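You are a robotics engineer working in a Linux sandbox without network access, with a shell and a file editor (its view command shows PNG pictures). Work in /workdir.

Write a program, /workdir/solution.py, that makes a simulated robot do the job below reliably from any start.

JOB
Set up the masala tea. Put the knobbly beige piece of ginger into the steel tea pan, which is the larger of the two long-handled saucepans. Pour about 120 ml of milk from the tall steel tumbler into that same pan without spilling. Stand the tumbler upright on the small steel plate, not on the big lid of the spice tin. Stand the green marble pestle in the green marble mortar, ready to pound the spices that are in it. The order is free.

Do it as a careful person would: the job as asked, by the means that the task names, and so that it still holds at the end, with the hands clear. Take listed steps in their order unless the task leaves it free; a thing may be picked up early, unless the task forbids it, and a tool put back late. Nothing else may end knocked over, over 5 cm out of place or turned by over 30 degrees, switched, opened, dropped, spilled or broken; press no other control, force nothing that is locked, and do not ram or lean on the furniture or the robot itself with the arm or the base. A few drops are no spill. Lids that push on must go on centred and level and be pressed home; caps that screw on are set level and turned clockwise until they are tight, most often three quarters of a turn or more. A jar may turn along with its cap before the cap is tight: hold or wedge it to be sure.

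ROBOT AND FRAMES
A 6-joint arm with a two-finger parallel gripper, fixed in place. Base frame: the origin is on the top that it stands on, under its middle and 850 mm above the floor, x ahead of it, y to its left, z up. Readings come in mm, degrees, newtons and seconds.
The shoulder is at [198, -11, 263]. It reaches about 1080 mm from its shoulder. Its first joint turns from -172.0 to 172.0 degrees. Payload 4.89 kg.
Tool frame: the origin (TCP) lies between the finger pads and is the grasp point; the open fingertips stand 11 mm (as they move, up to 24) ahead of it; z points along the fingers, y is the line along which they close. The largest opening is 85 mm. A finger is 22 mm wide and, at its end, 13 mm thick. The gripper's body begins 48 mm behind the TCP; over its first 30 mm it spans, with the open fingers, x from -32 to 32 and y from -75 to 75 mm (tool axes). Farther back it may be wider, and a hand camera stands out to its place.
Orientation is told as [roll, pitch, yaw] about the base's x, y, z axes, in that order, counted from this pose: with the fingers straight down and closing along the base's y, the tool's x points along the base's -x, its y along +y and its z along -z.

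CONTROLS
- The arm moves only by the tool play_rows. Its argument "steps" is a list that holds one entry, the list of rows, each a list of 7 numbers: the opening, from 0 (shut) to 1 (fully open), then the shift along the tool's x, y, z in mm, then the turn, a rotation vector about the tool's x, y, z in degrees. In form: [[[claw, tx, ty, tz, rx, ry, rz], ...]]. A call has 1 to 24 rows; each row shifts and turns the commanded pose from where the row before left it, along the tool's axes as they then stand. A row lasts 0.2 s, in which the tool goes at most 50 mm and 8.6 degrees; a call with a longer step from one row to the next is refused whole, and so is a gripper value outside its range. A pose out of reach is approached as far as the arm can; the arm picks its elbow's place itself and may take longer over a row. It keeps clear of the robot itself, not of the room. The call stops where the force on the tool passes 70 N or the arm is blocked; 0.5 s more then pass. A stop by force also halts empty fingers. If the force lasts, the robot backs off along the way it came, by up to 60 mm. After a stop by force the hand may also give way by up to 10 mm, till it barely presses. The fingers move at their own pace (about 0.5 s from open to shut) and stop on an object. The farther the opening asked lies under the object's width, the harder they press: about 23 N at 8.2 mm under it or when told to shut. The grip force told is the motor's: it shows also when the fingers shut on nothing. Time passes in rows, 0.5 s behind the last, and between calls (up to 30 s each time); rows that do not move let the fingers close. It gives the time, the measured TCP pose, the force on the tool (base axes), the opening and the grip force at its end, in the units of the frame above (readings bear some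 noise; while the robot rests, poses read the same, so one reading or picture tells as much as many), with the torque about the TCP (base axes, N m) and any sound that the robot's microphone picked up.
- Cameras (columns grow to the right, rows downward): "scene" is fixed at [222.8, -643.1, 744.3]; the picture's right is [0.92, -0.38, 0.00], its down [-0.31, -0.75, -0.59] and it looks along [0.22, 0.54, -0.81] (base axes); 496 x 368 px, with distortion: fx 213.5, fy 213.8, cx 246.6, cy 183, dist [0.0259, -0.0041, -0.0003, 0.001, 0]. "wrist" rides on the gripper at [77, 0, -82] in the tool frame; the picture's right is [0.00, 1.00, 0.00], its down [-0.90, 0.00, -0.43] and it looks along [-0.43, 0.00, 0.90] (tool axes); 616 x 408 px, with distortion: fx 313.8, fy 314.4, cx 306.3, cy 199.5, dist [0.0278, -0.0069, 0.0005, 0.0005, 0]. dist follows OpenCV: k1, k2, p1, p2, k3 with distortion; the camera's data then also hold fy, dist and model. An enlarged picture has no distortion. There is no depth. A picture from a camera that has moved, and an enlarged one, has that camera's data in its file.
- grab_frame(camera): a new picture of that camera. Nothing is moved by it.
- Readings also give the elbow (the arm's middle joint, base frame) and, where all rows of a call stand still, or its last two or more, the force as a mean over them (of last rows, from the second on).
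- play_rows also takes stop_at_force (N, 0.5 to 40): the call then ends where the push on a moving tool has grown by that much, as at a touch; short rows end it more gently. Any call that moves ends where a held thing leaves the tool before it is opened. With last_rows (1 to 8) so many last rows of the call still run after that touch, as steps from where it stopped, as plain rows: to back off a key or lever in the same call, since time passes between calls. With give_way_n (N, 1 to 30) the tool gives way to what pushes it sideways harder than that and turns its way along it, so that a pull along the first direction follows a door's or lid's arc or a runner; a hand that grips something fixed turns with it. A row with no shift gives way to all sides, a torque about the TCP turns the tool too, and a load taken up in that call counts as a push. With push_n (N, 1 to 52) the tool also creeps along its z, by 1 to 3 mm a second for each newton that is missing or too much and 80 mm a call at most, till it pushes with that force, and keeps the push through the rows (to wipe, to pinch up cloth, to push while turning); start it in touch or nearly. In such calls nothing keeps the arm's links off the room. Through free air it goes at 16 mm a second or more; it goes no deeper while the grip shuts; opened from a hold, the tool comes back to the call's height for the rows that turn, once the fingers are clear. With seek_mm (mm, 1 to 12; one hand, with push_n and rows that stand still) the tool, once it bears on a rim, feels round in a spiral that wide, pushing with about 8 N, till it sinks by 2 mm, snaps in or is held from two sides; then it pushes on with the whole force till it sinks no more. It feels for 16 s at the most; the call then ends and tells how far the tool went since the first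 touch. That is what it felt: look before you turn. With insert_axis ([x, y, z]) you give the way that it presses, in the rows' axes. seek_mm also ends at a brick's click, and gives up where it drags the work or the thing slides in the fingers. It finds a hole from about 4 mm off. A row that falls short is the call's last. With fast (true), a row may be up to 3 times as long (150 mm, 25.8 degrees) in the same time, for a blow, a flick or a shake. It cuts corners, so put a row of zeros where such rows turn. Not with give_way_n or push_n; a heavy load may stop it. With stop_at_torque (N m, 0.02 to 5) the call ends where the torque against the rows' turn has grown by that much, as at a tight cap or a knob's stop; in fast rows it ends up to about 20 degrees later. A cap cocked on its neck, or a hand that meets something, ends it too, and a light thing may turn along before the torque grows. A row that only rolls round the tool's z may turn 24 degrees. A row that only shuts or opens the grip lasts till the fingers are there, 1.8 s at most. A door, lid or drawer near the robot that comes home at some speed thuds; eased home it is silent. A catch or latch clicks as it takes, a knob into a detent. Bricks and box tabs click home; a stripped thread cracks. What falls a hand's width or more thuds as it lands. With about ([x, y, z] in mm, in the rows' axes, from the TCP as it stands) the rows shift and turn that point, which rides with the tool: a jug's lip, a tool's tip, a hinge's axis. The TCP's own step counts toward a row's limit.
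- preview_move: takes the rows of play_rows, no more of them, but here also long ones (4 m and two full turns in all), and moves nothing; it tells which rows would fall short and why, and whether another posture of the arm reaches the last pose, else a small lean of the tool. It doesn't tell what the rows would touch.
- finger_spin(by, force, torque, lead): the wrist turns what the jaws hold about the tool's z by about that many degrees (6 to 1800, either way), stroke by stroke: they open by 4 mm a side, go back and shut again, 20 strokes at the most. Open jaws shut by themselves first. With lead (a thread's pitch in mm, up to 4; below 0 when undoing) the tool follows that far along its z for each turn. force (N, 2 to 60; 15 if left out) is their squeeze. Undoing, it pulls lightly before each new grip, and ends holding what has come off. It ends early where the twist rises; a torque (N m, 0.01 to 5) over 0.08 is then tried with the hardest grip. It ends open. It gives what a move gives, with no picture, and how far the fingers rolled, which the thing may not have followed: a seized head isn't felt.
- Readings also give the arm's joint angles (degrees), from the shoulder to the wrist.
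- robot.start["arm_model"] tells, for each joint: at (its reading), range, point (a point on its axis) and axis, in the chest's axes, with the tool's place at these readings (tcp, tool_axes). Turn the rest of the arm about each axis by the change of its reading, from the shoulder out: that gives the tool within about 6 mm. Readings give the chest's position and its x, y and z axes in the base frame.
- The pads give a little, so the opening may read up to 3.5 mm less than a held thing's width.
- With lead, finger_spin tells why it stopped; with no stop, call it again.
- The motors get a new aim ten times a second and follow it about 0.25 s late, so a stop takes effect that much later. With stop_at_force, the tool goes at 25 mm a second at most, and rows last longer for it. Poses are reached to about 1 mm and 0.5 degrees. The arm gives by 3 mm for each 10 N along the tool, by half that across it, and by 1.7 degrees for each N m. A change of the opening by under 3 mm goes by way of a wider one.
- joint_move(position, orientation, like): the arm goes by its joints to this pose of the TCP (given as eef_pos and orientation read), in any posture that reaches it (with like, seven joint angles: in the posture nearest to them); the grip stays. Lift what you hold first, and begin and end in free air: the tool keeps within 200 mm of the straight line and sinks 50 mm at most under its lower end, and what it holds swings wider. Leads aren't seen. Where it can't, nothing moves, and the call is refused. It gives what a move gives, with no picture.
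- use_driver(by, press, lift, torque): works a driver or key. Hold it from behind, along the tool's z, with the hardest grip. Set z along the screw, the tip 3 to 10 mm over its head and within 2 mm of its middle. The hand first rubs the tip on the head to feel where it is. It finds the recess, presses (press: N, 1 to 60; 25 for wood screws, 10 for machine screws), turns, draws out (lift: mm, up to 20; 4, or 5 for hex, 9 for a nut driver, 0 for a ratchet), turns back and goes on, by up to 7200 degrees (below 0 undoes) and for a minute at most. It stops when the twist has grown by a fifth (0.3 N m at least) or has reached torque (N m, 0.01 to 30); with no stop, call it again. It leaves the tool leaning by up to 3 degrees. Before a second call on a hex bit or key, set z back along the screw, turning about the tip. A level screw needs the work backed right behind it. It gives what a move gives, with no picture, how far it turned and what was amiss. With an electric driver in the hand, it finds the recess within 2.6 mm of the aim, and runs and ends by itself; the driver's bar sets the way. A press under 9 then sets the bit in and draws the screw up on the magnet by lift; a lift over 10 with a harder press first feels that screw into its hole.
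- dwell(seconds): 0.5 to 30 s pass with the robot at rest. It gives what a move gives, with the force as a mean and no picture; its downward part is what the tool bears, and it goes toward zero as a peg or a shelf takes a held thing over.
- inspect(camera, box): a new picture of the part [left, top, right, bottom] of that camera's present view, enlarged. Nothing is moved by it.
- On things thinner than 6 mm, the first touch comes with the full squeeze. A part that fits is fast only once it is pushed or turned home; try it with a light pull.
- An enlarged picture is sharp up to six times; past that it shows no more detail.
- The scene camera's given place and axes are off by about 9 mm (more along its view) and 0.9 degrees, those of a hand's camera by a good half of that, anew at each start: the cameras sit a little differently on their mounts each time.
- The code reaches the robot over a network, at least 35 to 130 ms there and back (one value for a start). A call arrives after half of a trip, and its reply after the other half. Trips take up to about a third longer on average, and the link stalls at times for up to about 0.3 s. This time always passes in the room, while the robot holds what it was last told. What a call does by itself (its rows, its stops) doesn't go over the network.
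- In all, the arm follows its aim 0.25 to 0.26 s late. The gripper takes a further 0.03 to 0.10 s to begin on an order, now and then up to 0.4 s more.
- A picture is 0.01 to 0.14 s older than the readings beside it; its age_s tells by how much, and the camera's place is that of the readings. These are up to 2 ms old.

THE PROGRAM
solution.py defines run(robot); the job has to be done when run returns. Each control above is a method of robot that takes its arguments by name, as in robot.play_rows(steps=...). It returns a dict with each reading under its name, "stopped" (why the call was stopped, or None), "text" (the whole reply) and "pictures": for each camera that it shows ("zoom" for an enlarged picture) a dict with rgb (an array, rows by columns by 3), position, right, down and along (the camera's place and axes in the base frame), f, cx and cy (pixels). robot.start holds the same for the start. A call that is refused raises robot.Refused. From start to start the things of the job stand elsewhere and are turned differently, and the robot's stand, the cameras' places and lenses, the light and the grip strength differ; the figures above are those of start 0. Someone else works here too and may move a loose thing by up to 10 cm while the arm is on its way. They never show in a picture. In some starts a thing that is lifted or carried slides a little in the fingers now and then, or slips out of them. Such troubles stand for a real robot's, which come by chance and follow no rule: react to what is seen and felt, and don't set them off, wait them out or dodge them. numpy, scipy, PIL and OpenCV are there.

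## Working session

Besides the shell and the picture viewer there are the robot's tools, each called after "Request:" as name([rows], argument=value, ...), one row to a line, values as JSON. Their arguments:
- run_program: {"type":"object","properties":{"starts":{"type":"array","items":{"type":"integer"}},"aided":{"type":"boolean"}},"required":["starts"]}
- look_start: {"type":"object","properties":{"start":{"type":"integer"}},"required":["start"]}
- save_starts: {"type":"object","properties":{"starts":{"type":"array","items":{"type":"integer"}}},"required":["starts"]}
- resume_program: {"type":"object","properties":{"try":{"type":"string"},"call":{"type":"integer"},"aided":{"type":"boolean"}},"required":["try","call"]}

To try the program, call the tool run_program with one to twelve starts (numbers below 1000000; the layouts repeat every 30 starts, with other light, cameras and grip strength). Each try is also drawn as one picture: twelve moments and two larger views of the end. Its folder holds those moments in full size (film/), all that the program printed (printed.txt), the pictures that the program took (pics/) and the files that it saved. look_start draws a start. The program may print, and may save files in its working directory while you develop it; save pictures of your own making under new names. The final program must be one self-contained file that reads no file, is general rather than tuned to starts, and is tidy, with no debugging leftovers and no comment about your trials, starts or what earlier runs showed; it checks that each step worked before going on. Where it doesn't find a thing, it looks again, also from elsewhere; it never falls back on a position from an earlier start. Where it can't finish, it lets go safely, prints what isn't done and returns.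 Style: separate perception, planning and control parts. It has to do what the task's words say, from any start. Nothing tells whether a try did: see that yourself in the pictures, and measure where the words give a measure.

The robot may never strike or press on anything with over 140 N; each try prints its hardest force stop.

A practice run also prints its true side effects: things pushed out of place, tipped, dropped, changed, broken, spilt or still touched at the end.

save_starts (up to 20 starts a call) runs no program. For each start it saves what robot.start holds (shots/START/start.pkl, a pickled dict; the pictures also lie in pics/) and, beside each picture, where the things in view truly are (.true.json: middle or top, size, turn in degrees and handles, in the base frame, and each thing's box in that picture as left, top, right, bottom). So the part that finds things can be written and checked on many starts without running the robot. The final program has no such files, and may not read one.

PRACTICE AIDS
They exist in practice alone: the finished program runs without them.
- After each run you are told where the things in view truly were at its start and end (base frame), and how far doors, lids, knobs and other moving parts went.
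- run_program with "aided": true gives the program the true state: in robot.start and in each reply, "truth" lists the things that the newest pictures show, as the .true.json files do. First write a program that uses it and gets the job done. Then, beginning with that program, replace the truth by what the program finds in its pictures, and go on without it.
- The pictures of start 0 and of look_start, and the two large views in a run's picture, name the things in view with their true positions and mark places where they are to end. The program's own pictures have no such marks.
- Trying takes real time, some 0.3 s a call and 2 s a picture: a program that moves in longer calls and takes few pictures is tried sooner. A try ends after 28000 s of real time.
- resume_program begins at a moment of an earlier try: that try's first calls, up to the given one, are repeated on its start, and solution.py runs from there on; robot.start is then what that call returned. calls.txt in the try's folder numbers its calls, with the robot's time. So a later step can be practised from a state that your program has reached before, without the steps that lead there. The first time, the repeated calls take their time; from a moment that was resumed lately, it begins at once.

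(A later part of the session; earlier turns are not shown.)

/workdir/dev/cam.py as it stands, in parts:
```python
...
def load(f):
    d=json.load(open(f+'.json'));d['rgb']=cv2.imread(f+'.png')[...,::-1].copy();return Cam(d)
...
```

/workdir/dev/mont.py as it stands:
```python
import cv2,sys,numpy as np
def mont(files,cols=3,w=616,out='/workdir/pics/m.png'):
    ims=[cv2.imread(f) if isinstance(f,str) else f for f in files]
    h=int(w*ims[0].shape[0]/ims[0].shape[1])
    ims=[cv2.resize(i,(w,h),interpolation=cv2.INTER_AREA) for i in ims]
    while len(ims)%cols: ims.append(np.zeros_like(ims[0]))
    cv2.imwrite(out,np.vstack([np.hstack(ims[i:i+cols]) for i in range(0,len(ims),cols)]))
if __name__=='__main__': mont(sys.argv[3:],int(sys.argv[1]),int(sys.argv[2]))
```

Request:
run_program(starts=[464,465,468,469,470,471,472,473,474,475,476,477])

```text
start 464: the program ran to its end; ended at 758 s after 284 calls; force stops 0; side effects: none; picture: runs/041_start464/film.png
truly, at the start (base frame, mm): ginger piece middle [545.0, -724.0, 7.0], turned -45.0 degrees; steel tea pan middle [772.0, -461.0, 176.0], turned 135.0 degrees; tall steel tumbler middle [238.0, -301.0, 53.0], turned -97.0 degrees; small steel plate middle [362.0, -69.0, 7.0], turned 117.0 degrees; marble pestle middle [562.0, -513.0, 15.0], turned -89.0 degrees; marble mortar middle [411.0, -563.0, 27.0], turned 74.0 degrees
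truly, at the end (base frame, mm): steel tea pan middle [772.0, -461.0, 176.0], turned 135.0 degrees; tall steel tumbler middle [360.0, -72.0, 57.0], turned -115.0 degrees; small steel plate middle [362.0, -69.0, 7.0], turned 117.0 degrees; marble pestle middle [417.0, -560.0, 68.0], turned 74.0 degrees; marble mortar middle [411.0, -563.0, 27.0], turned 74.0 degrees; cardamom pod middle [392.0, -552.0, 21.0], turned 41.0 degrees; cardamom pod middle [393.0, -573.0, 21.0], turned -83.0 degrees; clove middle [396.0, -543.0, 23.0], turned -117.0 degrees; clove middle [400.0, -569.0, 19.0], turned -111.0 degrees; clove middle [402.0, -542.0, 21.0], turned -134.0 degrees; small steel cup middle [481.0, -276.0, 15.0], turned -45.0 degrees; peppercorn middle [482.0, -270.0, 6.0], turned -16.0 degrees; peppercorn middle [475.0, -264.0, 6.0], turned 113.0 degrees; peppercorn middle [485.0, -263.0, 6.0], turned -41.0 degrees; left burner knob middle [692.0, -628.0, 56.0], turned to 0.0 degrees (shut 0.0, open 165.0)
truly, parts that move: left burner knob turns from 0 (shut) to 165 (open) degrees: 0 at the start, 0 to 0 on the way, 0 at the end; right burner knob turns from 0 (shut) to 165 (open) degrees: 0 at the start, 0 to 0 on the way, 0 at the end; left pantry cupboard door turns from 0 (shut) to 108 (open) degrees: 0 at the start, 0 to 0 on the way, 0 at the end
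By weight, 118 ml of milk were poured.

start 465: the program ran to its end; ended at 699 s after 268 calls; force stops 0; side effects: none; picture: runs/041_start465/film.png
truly, at the start (base frame, mm): ginger piece middle [387.0, -547.0, 7.0], turned 108.0 degrees; steel tea pan middle [772.0, -461.0, 176.0], turned 135.0 degrees; tall steel tumbler middle [220.0, -337.0, 53.0], turned 40.0 degrees; small steel plate middle [349.0, -165.0, 7.0], turned 121.0 degrees; marble pestle middle [523.0, -357.0, 15.0], turned 74.0 degrees; marble mortar middle [480.0, -610.0, 27.0], turned 156.0 degrees
truly, at the end (base frame, mm): steel tea pan middle [772.0, -461.0, 176.0], turned 135.0 degrees; tall steel tumbler middle [347.0, -169.0, 57.0], turned 16.0 degrees; small steel plate middle [349.0, -165.0, 7.0], turned 121.0 degrees; marble pestle middle [482.0, -606.0, 68.0], turned 19.0 degrees; marble mortar middle [480.0, -610.0, 27.0], turned 156.0 degrees; cardamom pod middle [497.0, -621.0, 21.0], turned -9.0 degrees; left burner knob middle [692.0, -628.0, 56.0], turned to 0.0 degrees (shut 0.0, open 165.0); small steel cup middle [481.0, -276.0, 15.0], turned -45.0 degrees
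truly, parts that move: left burner knob turns from 0 (shut) to 165 (open) degrees: 0 at the start, 0 to 0 on the way, 0 at the end; right burner knob turns from 0 (shut) to 165 (open) degrees: 0 at the start, 0 to 0 on the way, 0 at the end
By weight, 122 ml of milk were poured.

start 468: the program ran to its end; ended at 754 s after 267 calls; force stops 0; side effects: none; picture: runs/041_start468/film.png
truly, at the start (base frame, mm): ginger piece middle [468.0, -626.0, 7.0], turned -20.0 degrees; steel tea pan middle [772.0, -461.0, 176.0], turned 135.0 degrees; tall steel tumbler middle [221.0, -333.0, 53.0], turned 132.0 degrees; small steel plate middle [363.0, -83.0, 7.0], turned 40.0 degrees; marble pestle middle [562.0, -513.0, 15.0], turned -89.0 degrees; marble mortar middle [350.0, -505.0, 27.0], turned 147.0 degrees
truly, at the end (base frame, mm): steel tea pan middle [772.0, -461.0, 176.0], turned 135.0 degrees; small steel plate middle [363.0, -83.0, 7.0], turned 40.0 degrees; marble pestle middle [347.0, -498.0, 68.0], turned -13.0 degrees; marble mortar middle [350.0, -505.0, 27.0], turned 147.0 degrees; clove middle [372.0, -503.0, 21.0], turned -80.0 degrees; clove middle [368.0, -509.0, 20.0], turned -66.0 degrees; cardamom pod middle [360.0, -517.0, 20.0], turned -11.0 degrees; clove middle [366.0, -486.0, 23.0], turned -134.0 degrees; cardamom pod middle [343.0, -519.0, 20.0], turned 108.0 degrees; small steel cup middle [481.0, -276.0, 15.0], turned -45.0 degrees; peppercorn middle [483.0, -279.0, 6.0], turned -45.0 degrees; peppercorn middle [490.0, -279.0, 6.0], turned -143.0 degrees; peppercorn middle [477.0, -278.0, 6.0], turned 29.0 degrees; peppercorn middle [473.0, -276.0, 6.0], turned 64.0 degrees; peppercorn middle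 [482.0, -270.0, 6.0], turned -16.0 degrees; peppercorn middle [475.0, -264.0, 6.0], turned 113.0 degrees
truly, parts that move: left burner knob turns from 0 (shut) to 165 (open) degrees: 0 at the start, 0 to 0 on the way, 0 at the end; right burner knob turns from 0 (shut) to 165 (open) degrees: 0 at the start, 0 to 0 on the way, 0 at the end
By weight, 117 ml of milk were poured.

start 469: the program ran to its end; ended at 709 s after 271 calls; force stops 0; side effects: none; picture: runs/041_start469/film.png
truly, at the start (base frame, mm): ginger piece middle [538.0, -662.0, 7.0], turned -129.0 degrees; steel tea pan middle [772.0, -461.0, 176.0], turned 135.0 degrees; tall steel tumbler middle [244.0, -313.0, 53.0], turned 120.0 degrees; small steel plate middle [370.0, -183.0, 7.0], turned -1.0 degrees; marble pestle middle [562.0, -513.0, 15.0], turned -89.0 degrees; marble mortar middle [456.0, -420.0, 27.0], turned 85.0 degrees
truly, at the end (base frame, mm): ginger piece middle [847.0, -519.0, 134.0], turned 3.0 degrees; steel tea pan middle [772.0, -461.0, 176.0], turned 135.0 degrees; tall steel tumbler middle [367.0, -188.0, 57.0], turned 96.0 degrees; small steel plate middle [370.0, -183.0, 7.0], turned -1.0 degrees; marble pestle middle [459.0, -422.0, 68.0], turned 90.0 degrees; marble mortar middle [456.0, -420.0, 27.0], turned 85.0 degrees; clove middle [453.0, -439.0, 20.0], turned -138.0 degrees; cardamom pod middle [440.0, -436.0, 22.0], turned -66.0 degrees; clove middle [444.0, -433.0, 20.0], turned -68.0 degrees; cardamom pod middle [440.0, -423.0, 20.0], turned 32.0 degrees; clove middle [440.0, -400.0, 22.0], turned -126.0 degrees; left burner knob middle [692.0, -628.0, 56.0], turned to 0.0 degrees (shut 0.0, open 165.0);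 small steel cup middle [481.0, -276.0, 15.0], turned -45.0 degrees; left pan support middle [830.0, -514.0, 103.0], turned -47.0 degrees
truly, parts that move: left burner knob turns from 0 (shut) to 165 (open) degrees: 0 at the start, 0 to 0 on the way, 0 at the end; right burner knob turns from 0 (shut) to 165 (open) degrees: 0 at the start, 0 to 0 on the way, 0 at the end; left pantry cupboard door turns from 0 (shut) to 108 (open) degrees: 0 at the start, 0 to 0 on the way, 0 at the end
By weight, 123 ml of milk were poured.

start 470: the program ran to its end; ended at 652 s after 265 calls; force stops 0; side effects: none; picture: runs/041_start470/film.png
truly, at the start (base frame, mm): ginger piece middle [459.0, -609.0, 7.0], turned -90.0 degrees; steel tea pan middle [737.0, -426.0, 176.0], turned 135.0 degrees; tall steel tumbler middle [366.0, -313.0, 53.0], turned 55.0 degrees; small steel plate middle [322.0, -97.0, 7.0], turned 77.0 degrees; marble pestle middle [527.0, -478.0, 15.0], turned -89.0 degrees; marble mortar middle [379.0, -522.0, 27.0], turned 18.0 degrees
truly, at the end (base frame, mm): steel tea pan middle [737.0, -426.0, 176.0], turned 135.0 degrees; tall steel tumbler middle [323.0, -102.0, 57.0], turned 86.0 degrees; small steel plate middle [322.0, -97.0, 7.0], turned 77.0 degrees; marble pestle middle [387.0, -519.0, 68.0], turned 56.0 degrees; marble mortar middle [379.0, -522.0, 27.0], turned 18.0 degrees; clove middle [387.0, -550.0, 26.0], turned 91.0 degrees; clove middle [394.0, -502.0, 22.0], turned 163.0 degrees; clove middle [370.0, -534.0, 20.0], turned 151.0 degrees; left burner knob middle [656.0, -593.0, 56.0], turned to 0.0 degrees (shut 0.0, open 165.0); rice grain middle [513.0, -358.0, 1.0], turned 171.0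 degrees; left pan support middle [795.0, -479.0, 103.0], turned -47.0 degrees; small steel cup middle [445.0, -240.0, 15.0], turned -45.0 degrees; peppercorn middle [442.0, -242.0, 6.0], turned 29.0 degrees; peppercorn middle [437.0, -241.0, 6.0], turned 64.0 degrees; gas stove middle [886.0, -591.0, 56.0], turned -47.0 degrees
truly, parts that move: left burner knob turns from 0 (shut) to 165 (open) degrees: 0 at the start, 0 to 0 on the way, 0 at the end; right burner knob turns from 0 (shut) to 165 (open) degrees: 0 at the start, 0 to 0 on the way, 0 at the end
By weight, 122 ml of milk were poured.

start 471: the program ran to its end; ended at 826 s after 289 calls; force stops 0; side effects: none; picture: runs/041_start471/film.png
truly, at the start (base frame, mm): ginger piece middle [604.0, -386.0, 7.0], turned -98.0 degrees; steel tea pan middle [737.0, -425.0, 176.0], turned 135.0 degrees; tall steel tumbler middle [270.0, -289.0, 53.0], turned 37.0 degrees; small steel plate middle [351.0, -148.0, 7.0], turned -171.0 degrees; marble pestle middle [527.0, -478.0, 15.0], turned -89.0 degrees; marble mortar middle [345.0, -424.0, 27.0], turned -167.0 degrees
truly, at the end (base frame, mm): steel tea pan middle [737.0, -425.0, 176.0], turned 135.0 degrees; tall steel tumbler middle [348.0, -151.0, 57.0], turned 38.0 degrees; small steel plate middle [352.0, -148.0, 7.0], turned -171.0 degrees; marble pestle middle [341.0, -421.0, 68.0], turned -146.0 degrees; marble mortar middle [345.0, -424.0, 27.0], turned -167.0 degrees; cardamom pod middle [348.0, -439.0, 20.0], turned 149.0 degrees; cardamom pod middle [362.0, -425.0, 20.0], turned 36.0 degrees; clove middle [360.0, -417.0, 20.0], turned -11.0 degrees; clove middle [330.0, -442.0, 22.0], turned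 3.0 degrees; clove middle [359.0, -411.0, 20.0], turned -24.0 degrees; clove middle [324.0, -433.0, 21.0], turned -77.0 degrees; small steel cup middle [446.0, -240.0, 15.0], turned -45.0 degrees; peppercorn middle [437.0, -241.0, 6.0], turned 64.0 degrees; peppercorn middle [446.0, -234.0, 6.0], turned -16.0 degrees; peppercorn middle [440.0, -228.0, 6.0], turned 113.0 degrees; peppercorn middle [449.0, -227.0, 6.0], turned -41.0 degrees
truly, parts that move: left burner knob turns from 0 (shut) to 165 (open) degrees: 0 at the start, 0 to 0 on the way, 0 at the end; right burner knob turns from 0 (shut) to 165 (open) degrees: 0 at the start, 0 to 0 on the way, 0 at the end
By weight, 117 ml of milk were poured.

start 472: the program ran to its end; ended at 651 s after 235 calls; force stops 0; side effects: none; picture: runs/041_start472/film.png
truly, at the start (base frame, mm): ginger piece middle [588.0, -739.0, 7.0], turned 91.0 degrees; steel tea pan middle [772.0, -461.0, 176.0], turned 135.0 degrees; tall steel tumbler middle [279.0, -403.0, 53.0], turned -102.0 degrees; small steel plate middle [353.0, -124.0, 7.0], turned 100.0 degrees; marble pestle middle [462.0, -429.0, 15.0], turned -164.0 degrees; marble mortar middle [457.0, -607.0, 27.0], turned 174.0 degrees
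truly, at the end (base frame, mm): steel tea pan middle [772.0, -461.0, 176.0], turned 135.0 degrees; tall steel tumbler middle [353.0, -126.0, 57.0], turned -84.0 degrees; small steel plate middle [353.0, -124.0, 7.0], turned 100.0 degrees; marble pestle middle [454.0, -601.0, 68.0], turned 18.0 degrees; marble mortar middle [457.0, -607.0, 27.0], turned 174.0 degrees; clove middle [441.0, -618.0, 20.0], turned -15.0 degrees; cardamom pod middle [459.0, -620.0, 20.0], turned 136.0 degrees; clove middle [459.0, -579.0, 24.0], turned -111.0 degrees; cardamom pod middle [472.0, -613.0, 20.0], turned 16.0 degrees; left burner knob middle [692.0, -628.0, 56.0], turned to 0.0 degrees (shut 0.0, open 165.0); small steel cup middle [481.0, -276.0, 15.0], turned -45.0 degrees; peppercorn middle [485.0, -263.0, 6.0], turned -41.0 degrees
truly, parts that move: left burner knob turns from 0 (shut) to 165 (open) degrees: 0 at the start, 0 to 0 on the way, 0 at the end; right burner knob turns from 0 (shut) to 165 (open) degrees: 0 at the start, 0 to 0 on the way, 0 at the end; left pantry cupboard door turns from 0 (shut) to 108 (open) degrees: 0 at the start, 0 to 0 on the way, 0 at the end; right crockery cupboard door turns from 0 (shut) to 108 (open) degrees: 0 at the start, 0 to 0 on the way, 0 at the end
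By weight, 119 ml of milk were poured.

start 473: the program ran to its end; ended at 735 s after 286 calls; force stops 0; side effects: none; picture: runs/041_start473/film.png
truly, at the start (base frame, mm): ginger piece middle [597.0, -595.0, 7.0], turned -157.0 degrees; steel tea pan middle [772.0, -461.0, 176.0], turned 135.0 degrees; tall steel tumbler middle [226.0, -284.0, 53.0], turned -65.0 degrees; small steel plate middle [353.0, -204.0, 7.0], turned 152.0 degrees; marble pestle middle [434.0, -435.0, 15.0], turned 159.0 degrees; marble mortar middle [400.0, -550.0, 27.0], turned -68.0 degrees
truly, at the end (base frame, mm): steel tea pan middle [772.0, -461.0, 176.0], turned 135.0 degrees; tall steel tumbler middle [352.0, -208.0, 57.0], turned -95.0 degrees; small steel plate middle [353.0, -204.0, 7.0], turned 152.0 degrees; marble pestle middle [399.0, -554.0, 68.0], turned 104.0 degrees; marble mortar middle [400.0, -550.0, 27.0], turned -68.0 degrees; clove middle [416.0, -574.0, 25.0], turned 110.0 degrees; cardamom pod middle [405.0, -536.0, 20.0], turned -130.0 degrees; cardamom pod middle [395.0, -532.0, 20.0], turned 130.0 degrees; clove middle [389.0, -538.0, 20.0], turned 86.0 degrees; left burner knob middle [692.0, -628.0, 56.0], turned to 0.0 degrees (shut 0.0, open 165.0); small steel cup middle [481.0, -276.0, 15.0], turned -45.0 degrees; left pan support middle [830.0, -514.0, 103.0], turned -47.0 degrees; gas stove middle [922.0, -626.0, 56.0], turned -47.0 degrees
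truly, parts that move: left burner knob turns from 0 (shut) to 165 (open) degrees: 0 at the start, 0 to 0 on the way, 0 at the end; right burner knob turns from 0 (shut) to 165 (open) degrees: 0 at the start, 0 to 0 on the way, 0 at the end; left pantry cupboard door turns from 0 (shut) to 108 (open) degrees: 0 at the start, 0 to 0 on the way, 0 at the end
By weight, 122 ml of milk were poured.

start 474: the program ran to its end; ended at 810 s after 304 calls; force stops 0; side effects: none; picture: runs/041_start474/film.png
truly, at the start (base frame, mm): ginger piece middle [673.0, -775.0, 7.0], turned 22.0 degrees; steel tea pan middle [772.0, -461.0, 176.0], turned 135.0 degrees; tall steel tumbler middle [267.0, -224.0, 53.0], turned -80.0 degrees; small steel plate middle [376.0, -134.0, 7.0], turned -122.0 degrees; marble pestle middle [464.0, -595.0, 15.0], turned -45.0 degrees; marble mortar middle [367.0, -519.0, 27.0], turned 114.0 degrees
truly, at the end (base frame, mm): steel tea pan middle [772.0, -461.0, 176.0], turned 135.0 degrees; tall steel tumbler middle [375.0, -135.0, 57.0], turned -145.0 degrees; small steel plate middle [376.0, -134.0, 7.0], turned -122.0 degrees; marble pestle middle [365.0, -515.0, 68.0], turned 106.0 degrees; marble mortar middle [367.0, -519.0, 27.0], turned 114.0 degrees; clove middle [378.0, -531.0, 19.0], turned -99.0 degrees; clove middle [372.0, -533.0, 19.0], turned -85.0 degrees; cardamom pod middle [366.0, -538.0, 20.0], turned -43.0 degrees; clove middle [366.0, -497.0, 21.0], turned 164.0 degrees; cardamom pod middle [344.0, -526.0, 22.0], turned 79.0 degrees; peppercorn middle [483.0, -279.0, 6.0], turned -45.0 degrees; small steel cup middle [481.0, -276.0, 15.0], turned -45.0 degrees; peppercorn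 middle [490.0, -279.0, 6.0], turned -143.0 degrees; peppercorn middle [477.0, -278.0, 6.0], turned 29.0 degrees; peppercorn middle [473.0, -276.0, 6.0], turned 64.0 degrees; peppercorn middle [482.0, -270.0, 6.0], turned -16.0 degrees
truly, parts that move: left burner knob turns from 0 (shut) to 165 (open) degrees: 0 at the start, 0 to 0 on the way, 0 at the end; right burner knob turns from 0 (shut) to 165 (open) degrees: 0 at the start, 0 to 0 on the way, 0 at the end; left pantry cupboard door turns from 0 (shut) to 108 (open) degrees: 0 at the start, 0 to 0 on the way, 0 at the end
By weight, 115 ml of milk were poured.

start 475: the program ran to its end; ended at 705 s after 276 calls; force stops 0; side effects: none; picture: runs/041_start475/film.png
truly, at the start (base frame, mm): ginger piece middle [679.0, -753.0, 7.0], turned 128.0 degrees; steel tea pan middle [772.0, -461.0, 176.0], turned 135.0 degrees; tall steel tumbler middle [190.0, -302.0, 53.0], turned 153.0 degrees; small steel plate middle [434.0, -146.0, 7.0], turned 61.0 degrees; marble pestle middle [474.0, -431.0, 15.0], turned -47.0 degrees; marble mortar middle [412.0, -564.0, 27.0], turned -66.0 degrees; black pepper cup middle [587.0, -21.0, 23.0], turned -45.0 degrees; coriander cup middle [634.0, 26.0, 23.0], turned -45.0 degrees; fennel cup middle [651.0, -38.0, 23.0], turned -45.0 degrees; round spice tin middle [587.0, -21.0, 29.0], turned -45.0 degrees; cinnamon cup middle [570.0, 43.0, 23.0], turned -45.0 degrees; cloves cup middle [604.0, -85.0, 23.0], turned -45.0 degrees; cumin cup middle [523.0, -4.0, 23.0], turned -45.0 degrees; cardamom cup middle [540.0, -68.0, 23.0], turned -45.0 degrees; clove middle [615.0, -77.0, 10.0], turned 131.0 degrees; clove middle [606.0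, -81.0, 10.0], turned -48.0 degrees
truly, at the end (base frame, mm): steel tea pan middle [772.0, -461.0, 176.0], turned 135.0 degrees; tall steel tumbler middle [432.0, -149.0, 57.0], turned 116.0 degrees; small steel plate middle [434.0, -146.0, 7.0], turned 61.0 degrees; marble pestle middle [420.0, -569.0, 68.0], turned -53.0 degrees; marble mortar middle [412.0, -564.0, 27.0], turned -66.0 degrees; clove middle [418.0, -587.0, 22.0], turned 5.0 degrees; clove middle [403.0, -551.0, 20.0], turned 82.0 degrees; clove middle [414.0, -551.0, 19.0], turned 98.0 degrees; cardamom pod middle [418.0, -546.0, 21.0], turned 129.0 degrees; left burner knob middle [692.0, -628.0, 56.0], turned to 0.0 degrees (shut 0.0, open 165.0); small steel cup middle [481.0, -276.0, 15.0], turned -45.0 degrees
truly, parts that move: left burner knob turns from 0 (shut) to 165 (open) degrees: 0 at the start, 0 to 0 on the way, 0 at the end; right burner knob turns from 0 (shut) to 165 (open) degrees: 0 at the start, 0 to 0 on the way, 0 at the end
By weight, 124 ml of milk were poured.

start 476: the program ran to its end; ended at 656 s after 256 calls; force stops 0; side effects: none; picture: runs/041_start476/film.png
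truly, at the start (base frame, mm): ginger piece middle [909.0, -93.0, 7.0], turned -31.0 degrees; steel tea pan middle [872.0, 220.0, 176.0], turned 180.0 degrees; tall steel tumbler middle [348.0, -101.0, 53.0], turned 180.0 degrees; small steel plate middle [222.0, 234.0, 7.0], turned -86.0 degrees; marble pestle middle [791.0, -122.0, 15.0], turned 31.0 degrees; marble mortar middle [657.0, -95.0, 27.0], turned -23.0 degrees
truly, at the end (base frame, mm): steel tea pan middle [872.0, 220.0, 176.0], turned -180.0 degrees; tall steel tumbler middle [226.0, 233.0, 57.0], turned -138.0 degrees; small steel plate middle [222.0, 234.0, 7.0], turned -86.0 degrees; marble pestle middle [653.0, -101.0, 68.0], turned -176.0 degrees; marble mortar middle [657.0, -95.0, 27.0], turned -23.0 degrees; clove middle [648.0, -122.0, 25.0], turned 45.0 degrees; clove middle [674.0, -101.0, 20.0], turned 92.0 degrees; clove middle [632.0, -101.0, 22.0], turned 106.0 degrees; cardamom pod middle [659.0, -82.0, 20.0], turned -84.0 degrees; small steel cup middle [535.0, 145.0, 15.0], turned 0.0 degrees
truly, parts that move: left burner knob turns from 0 (shut) to 165 (open) degrees: 0 at the start, 0 to 0 on the way, 0 at the end; right burner knob turns from 0 (shut) to 165 (open) degrees: 0 at the start, 0 to 0 on the way, 0 at the end; left pantry cupboard door turns from 0 (shut) to 108 (open) degrees: 0 at the start, 0 to 0 on the way, 0 at the end
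By weight, 122 ml of milk were poured.

start 477: the program ran to its end; ended at 684 s after 263 calls; force stops 0; side effects: none; picture: runs/041_start477/film.png
truly, at the start (base frame, mm): ginger piece middle [387.0, -412.0, 7.0], turned 98.0 degrees; steel tea pan middle [737.0, -425.0, 176.0], turned 135.0 degrees; tall steel tumbler middle [283.0, -254.0, 53.0], turned -69.0 degrees; small steel plate middle [359.0, -105.0, 7.0], turned -124.0 degrees; marble pestle middle [522.0, -417.0, 15.0], turned -159.0 degrees; marble mortar middle [385.0, -536.0, 27.0], turned -72.0 degrees
truly, at the end (base frame, mm): steel tea pan middle [737.0, -425.0, 176.0], turned 135.0 degrees; tall steel tumbler middle [358.0, -107.0, 57.0], turned -69.0 degrees; small steel plate middle [359.0, -105.0, 7.0], turned -124.0 degrees; marble pestle middle [377.0, -534.0, 68.0], turned 110.0 degrees; marble mortar middle [385.0, -536.0, 27.0], turned -72.0 degrees; cardamom pod middle [389.0, -517.0, 21.0], turned -118.0 degrees; cardamom pod middle [379.0, -514.0, 22.0], turned 136.0 degrees; clove middle [369.0, -513.0, 24.0], turned 26.0 degrees; clove middle [369.0, -519.0, 21.0], turned 47.0 degrees; left burner knob middle [657.0, -593.0, 56.0], turned to 0.0 degrees (shut 0.0, open 165.0); rice grain middle [513.0, -358.0, 1.0], turned 171.0 degrees; small steel cup middle [446.0, -240.0, 15.0], turned -45.0 degrees; gas stove middle [886.0, -591.0, 56.0], turned -47.0 degrees; right burner knob middle [842.0, -789.0, 56.0], turned to 0.0 degrees (shut 0.0, open 165.0)
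truly, parts that move: left burner knob turns from 0 (shut) to 165 (open) degrees: 0 at the start, 0 to 0 on the way, 0 at the end; right burner knob turns from 0 (shut) to 165 (open) degrees: 0 at the start, 0 to 0 on the way, 0 at the end; right crockery cupboard door turns from 0 (shut) to 108 (open) degrees: 0 at the start, 0 to 0 on the way, 0 at the end
By weight, 126 ml of milk were poured.
```

```bash
cd /workdir; ls runs/041_start468/pics | head -5; ls runs/041_start468/pics | wc -l; cat runs/041_start468/pics/$(ls runs/041_start468/pics | grep json | sed -n 5p) | head -c 700; cat > dev/endpics.py <<'E'
import sys,glob,json,re,numpy as np,cv2
sys.path.insert(0,'/workdir/dev')
from mont import mont
def crop(run,pt,half,pick):
    c=[]
    for f in sorted(glob.glob(run+'/pics/*wrist.json')):
        if 'true' in f: continue
        d=json.load(open(f));v=np.array(pt)-d['position'];z=v@d['along']
        if z<50: continue
        px=np.array([v@d['right'],v@d['down']])/z*d['f']+[d['cx'],d['cy']]
        if pick(v/np.linalg.norm(v),px): c.append((f,px,half*d['f']/z))
    f,px,h=c[-1];im=cv2.imread(f[:-5]+'.png')
    im=cv2.resize(cv2.getRectSubPix(im,(int(2*h),int(2*h)),tuple(map(float,px))),(300,300),interpolation=cv2.INTER_CUBIC)
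    im=((im/255.)**.8*255).astype(np.uint8)
    cv2.putText(im,run.split('start')[1]+' '+f.split('/')[-1][:3],(5,20),0,.6,(0,255,255),2);return im
if __name__=='__main__':
    ims=[]
    for run in sorted(glob.glob(f'/workdir/runs/{sys.argv[1]}_*')):
        s=int(run.split('start')[1])%30
        pan=[951,221,140] if s in(4,6,10,12,26) else [792,-480,140] if s in (9,20,21,27) else [827,-515,140]
        ims.append(crop(run,pan,130,lambda v,px:v[2]<-.88 and 60<px[0]<556 and 50<px[1]<260))
    mont(ims,6,300)
E
python3 dev/endpics.py 041
```

```text
000_scene.json
000_scene.png
000_wrist.json
000_wrist.png
005_wrist.json
88
{"position": [511.7, -209.6, 561.2], "right": [0.7024, 0.7118, 0.0034], "down": [0.7118, -0.7024, 0.0006], "along": [0.0028, 0.002, -1.0], "f": 313.8, "cx": 306.3, "cy": 199.5, "fy": 314.4, "dist": [0.0278, -0.0069, 0.0005, 0.0005, 0], "model": "radial", "age_s": 0.024}
```

View /workdir/pics/m.png

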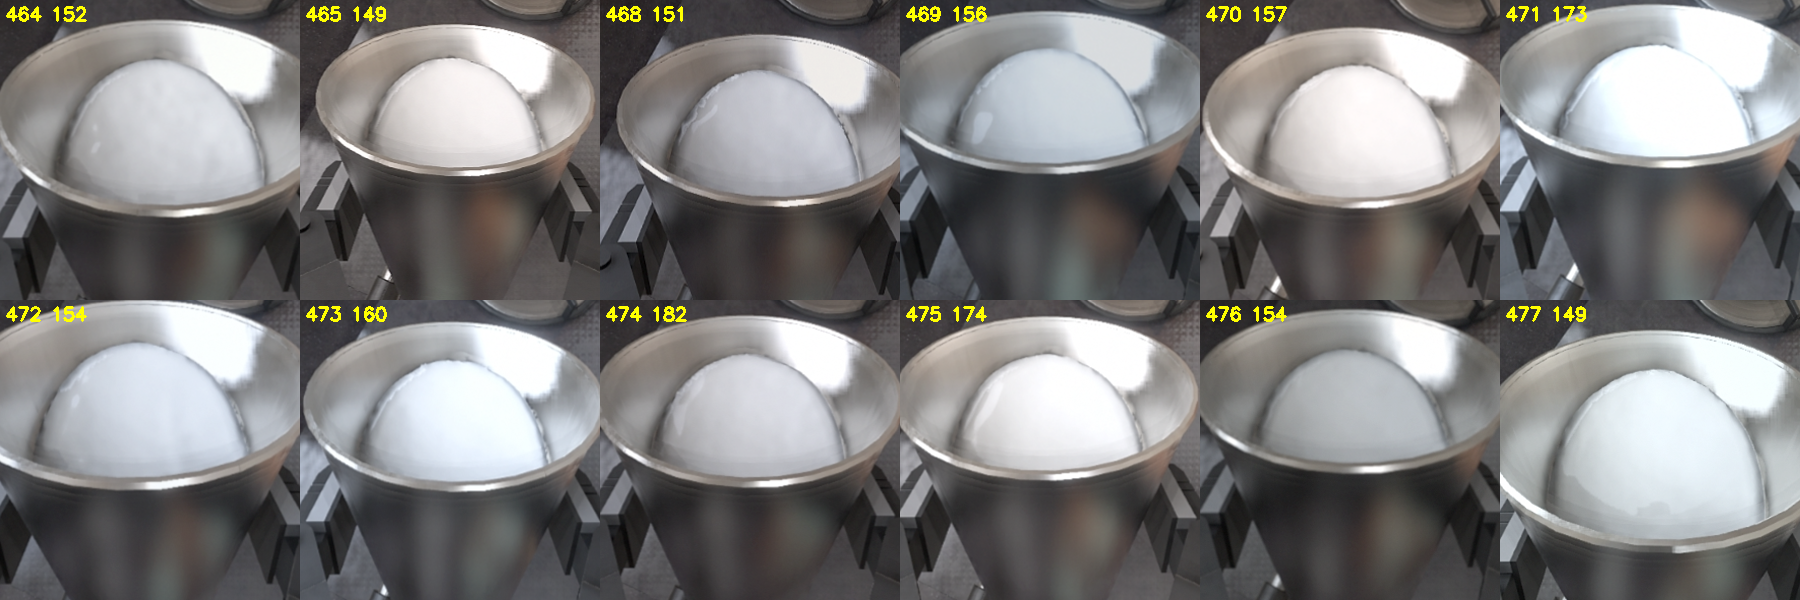

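```bash
cd /workdir; sed -i 's/v\[2\]<-.88 and 60<px\[0\]<556 and 50<px\[1\]<260/v[2]<-.7 and 200<px[0]<420 and 40<px[1]<130/' dev/endpics.py; python3 dev/endpics.py 041; cp pics/m.png pics/m_pan.png; python3 - <<'E'
import sys;sys.path.insert(0,'/workdir/dev')
from endpics import *
P={464:(362,-69),465:(349,-165),468:(363,-83),469:(370,-183),470:(322,-97),471:(351,-148),472:(353,-124),473:(353,-204),474:(376,-134),475:(434,-146),476:(222,234),477:(359,-105)}
mont([crop(f'/workdir/runs/041_start{s}',[*p,50],120,lambda v,px:100<px[0]<516 and 45<px[1]<260) for s,p in P.items()],6,300)
E
```

```text
(no output)
```

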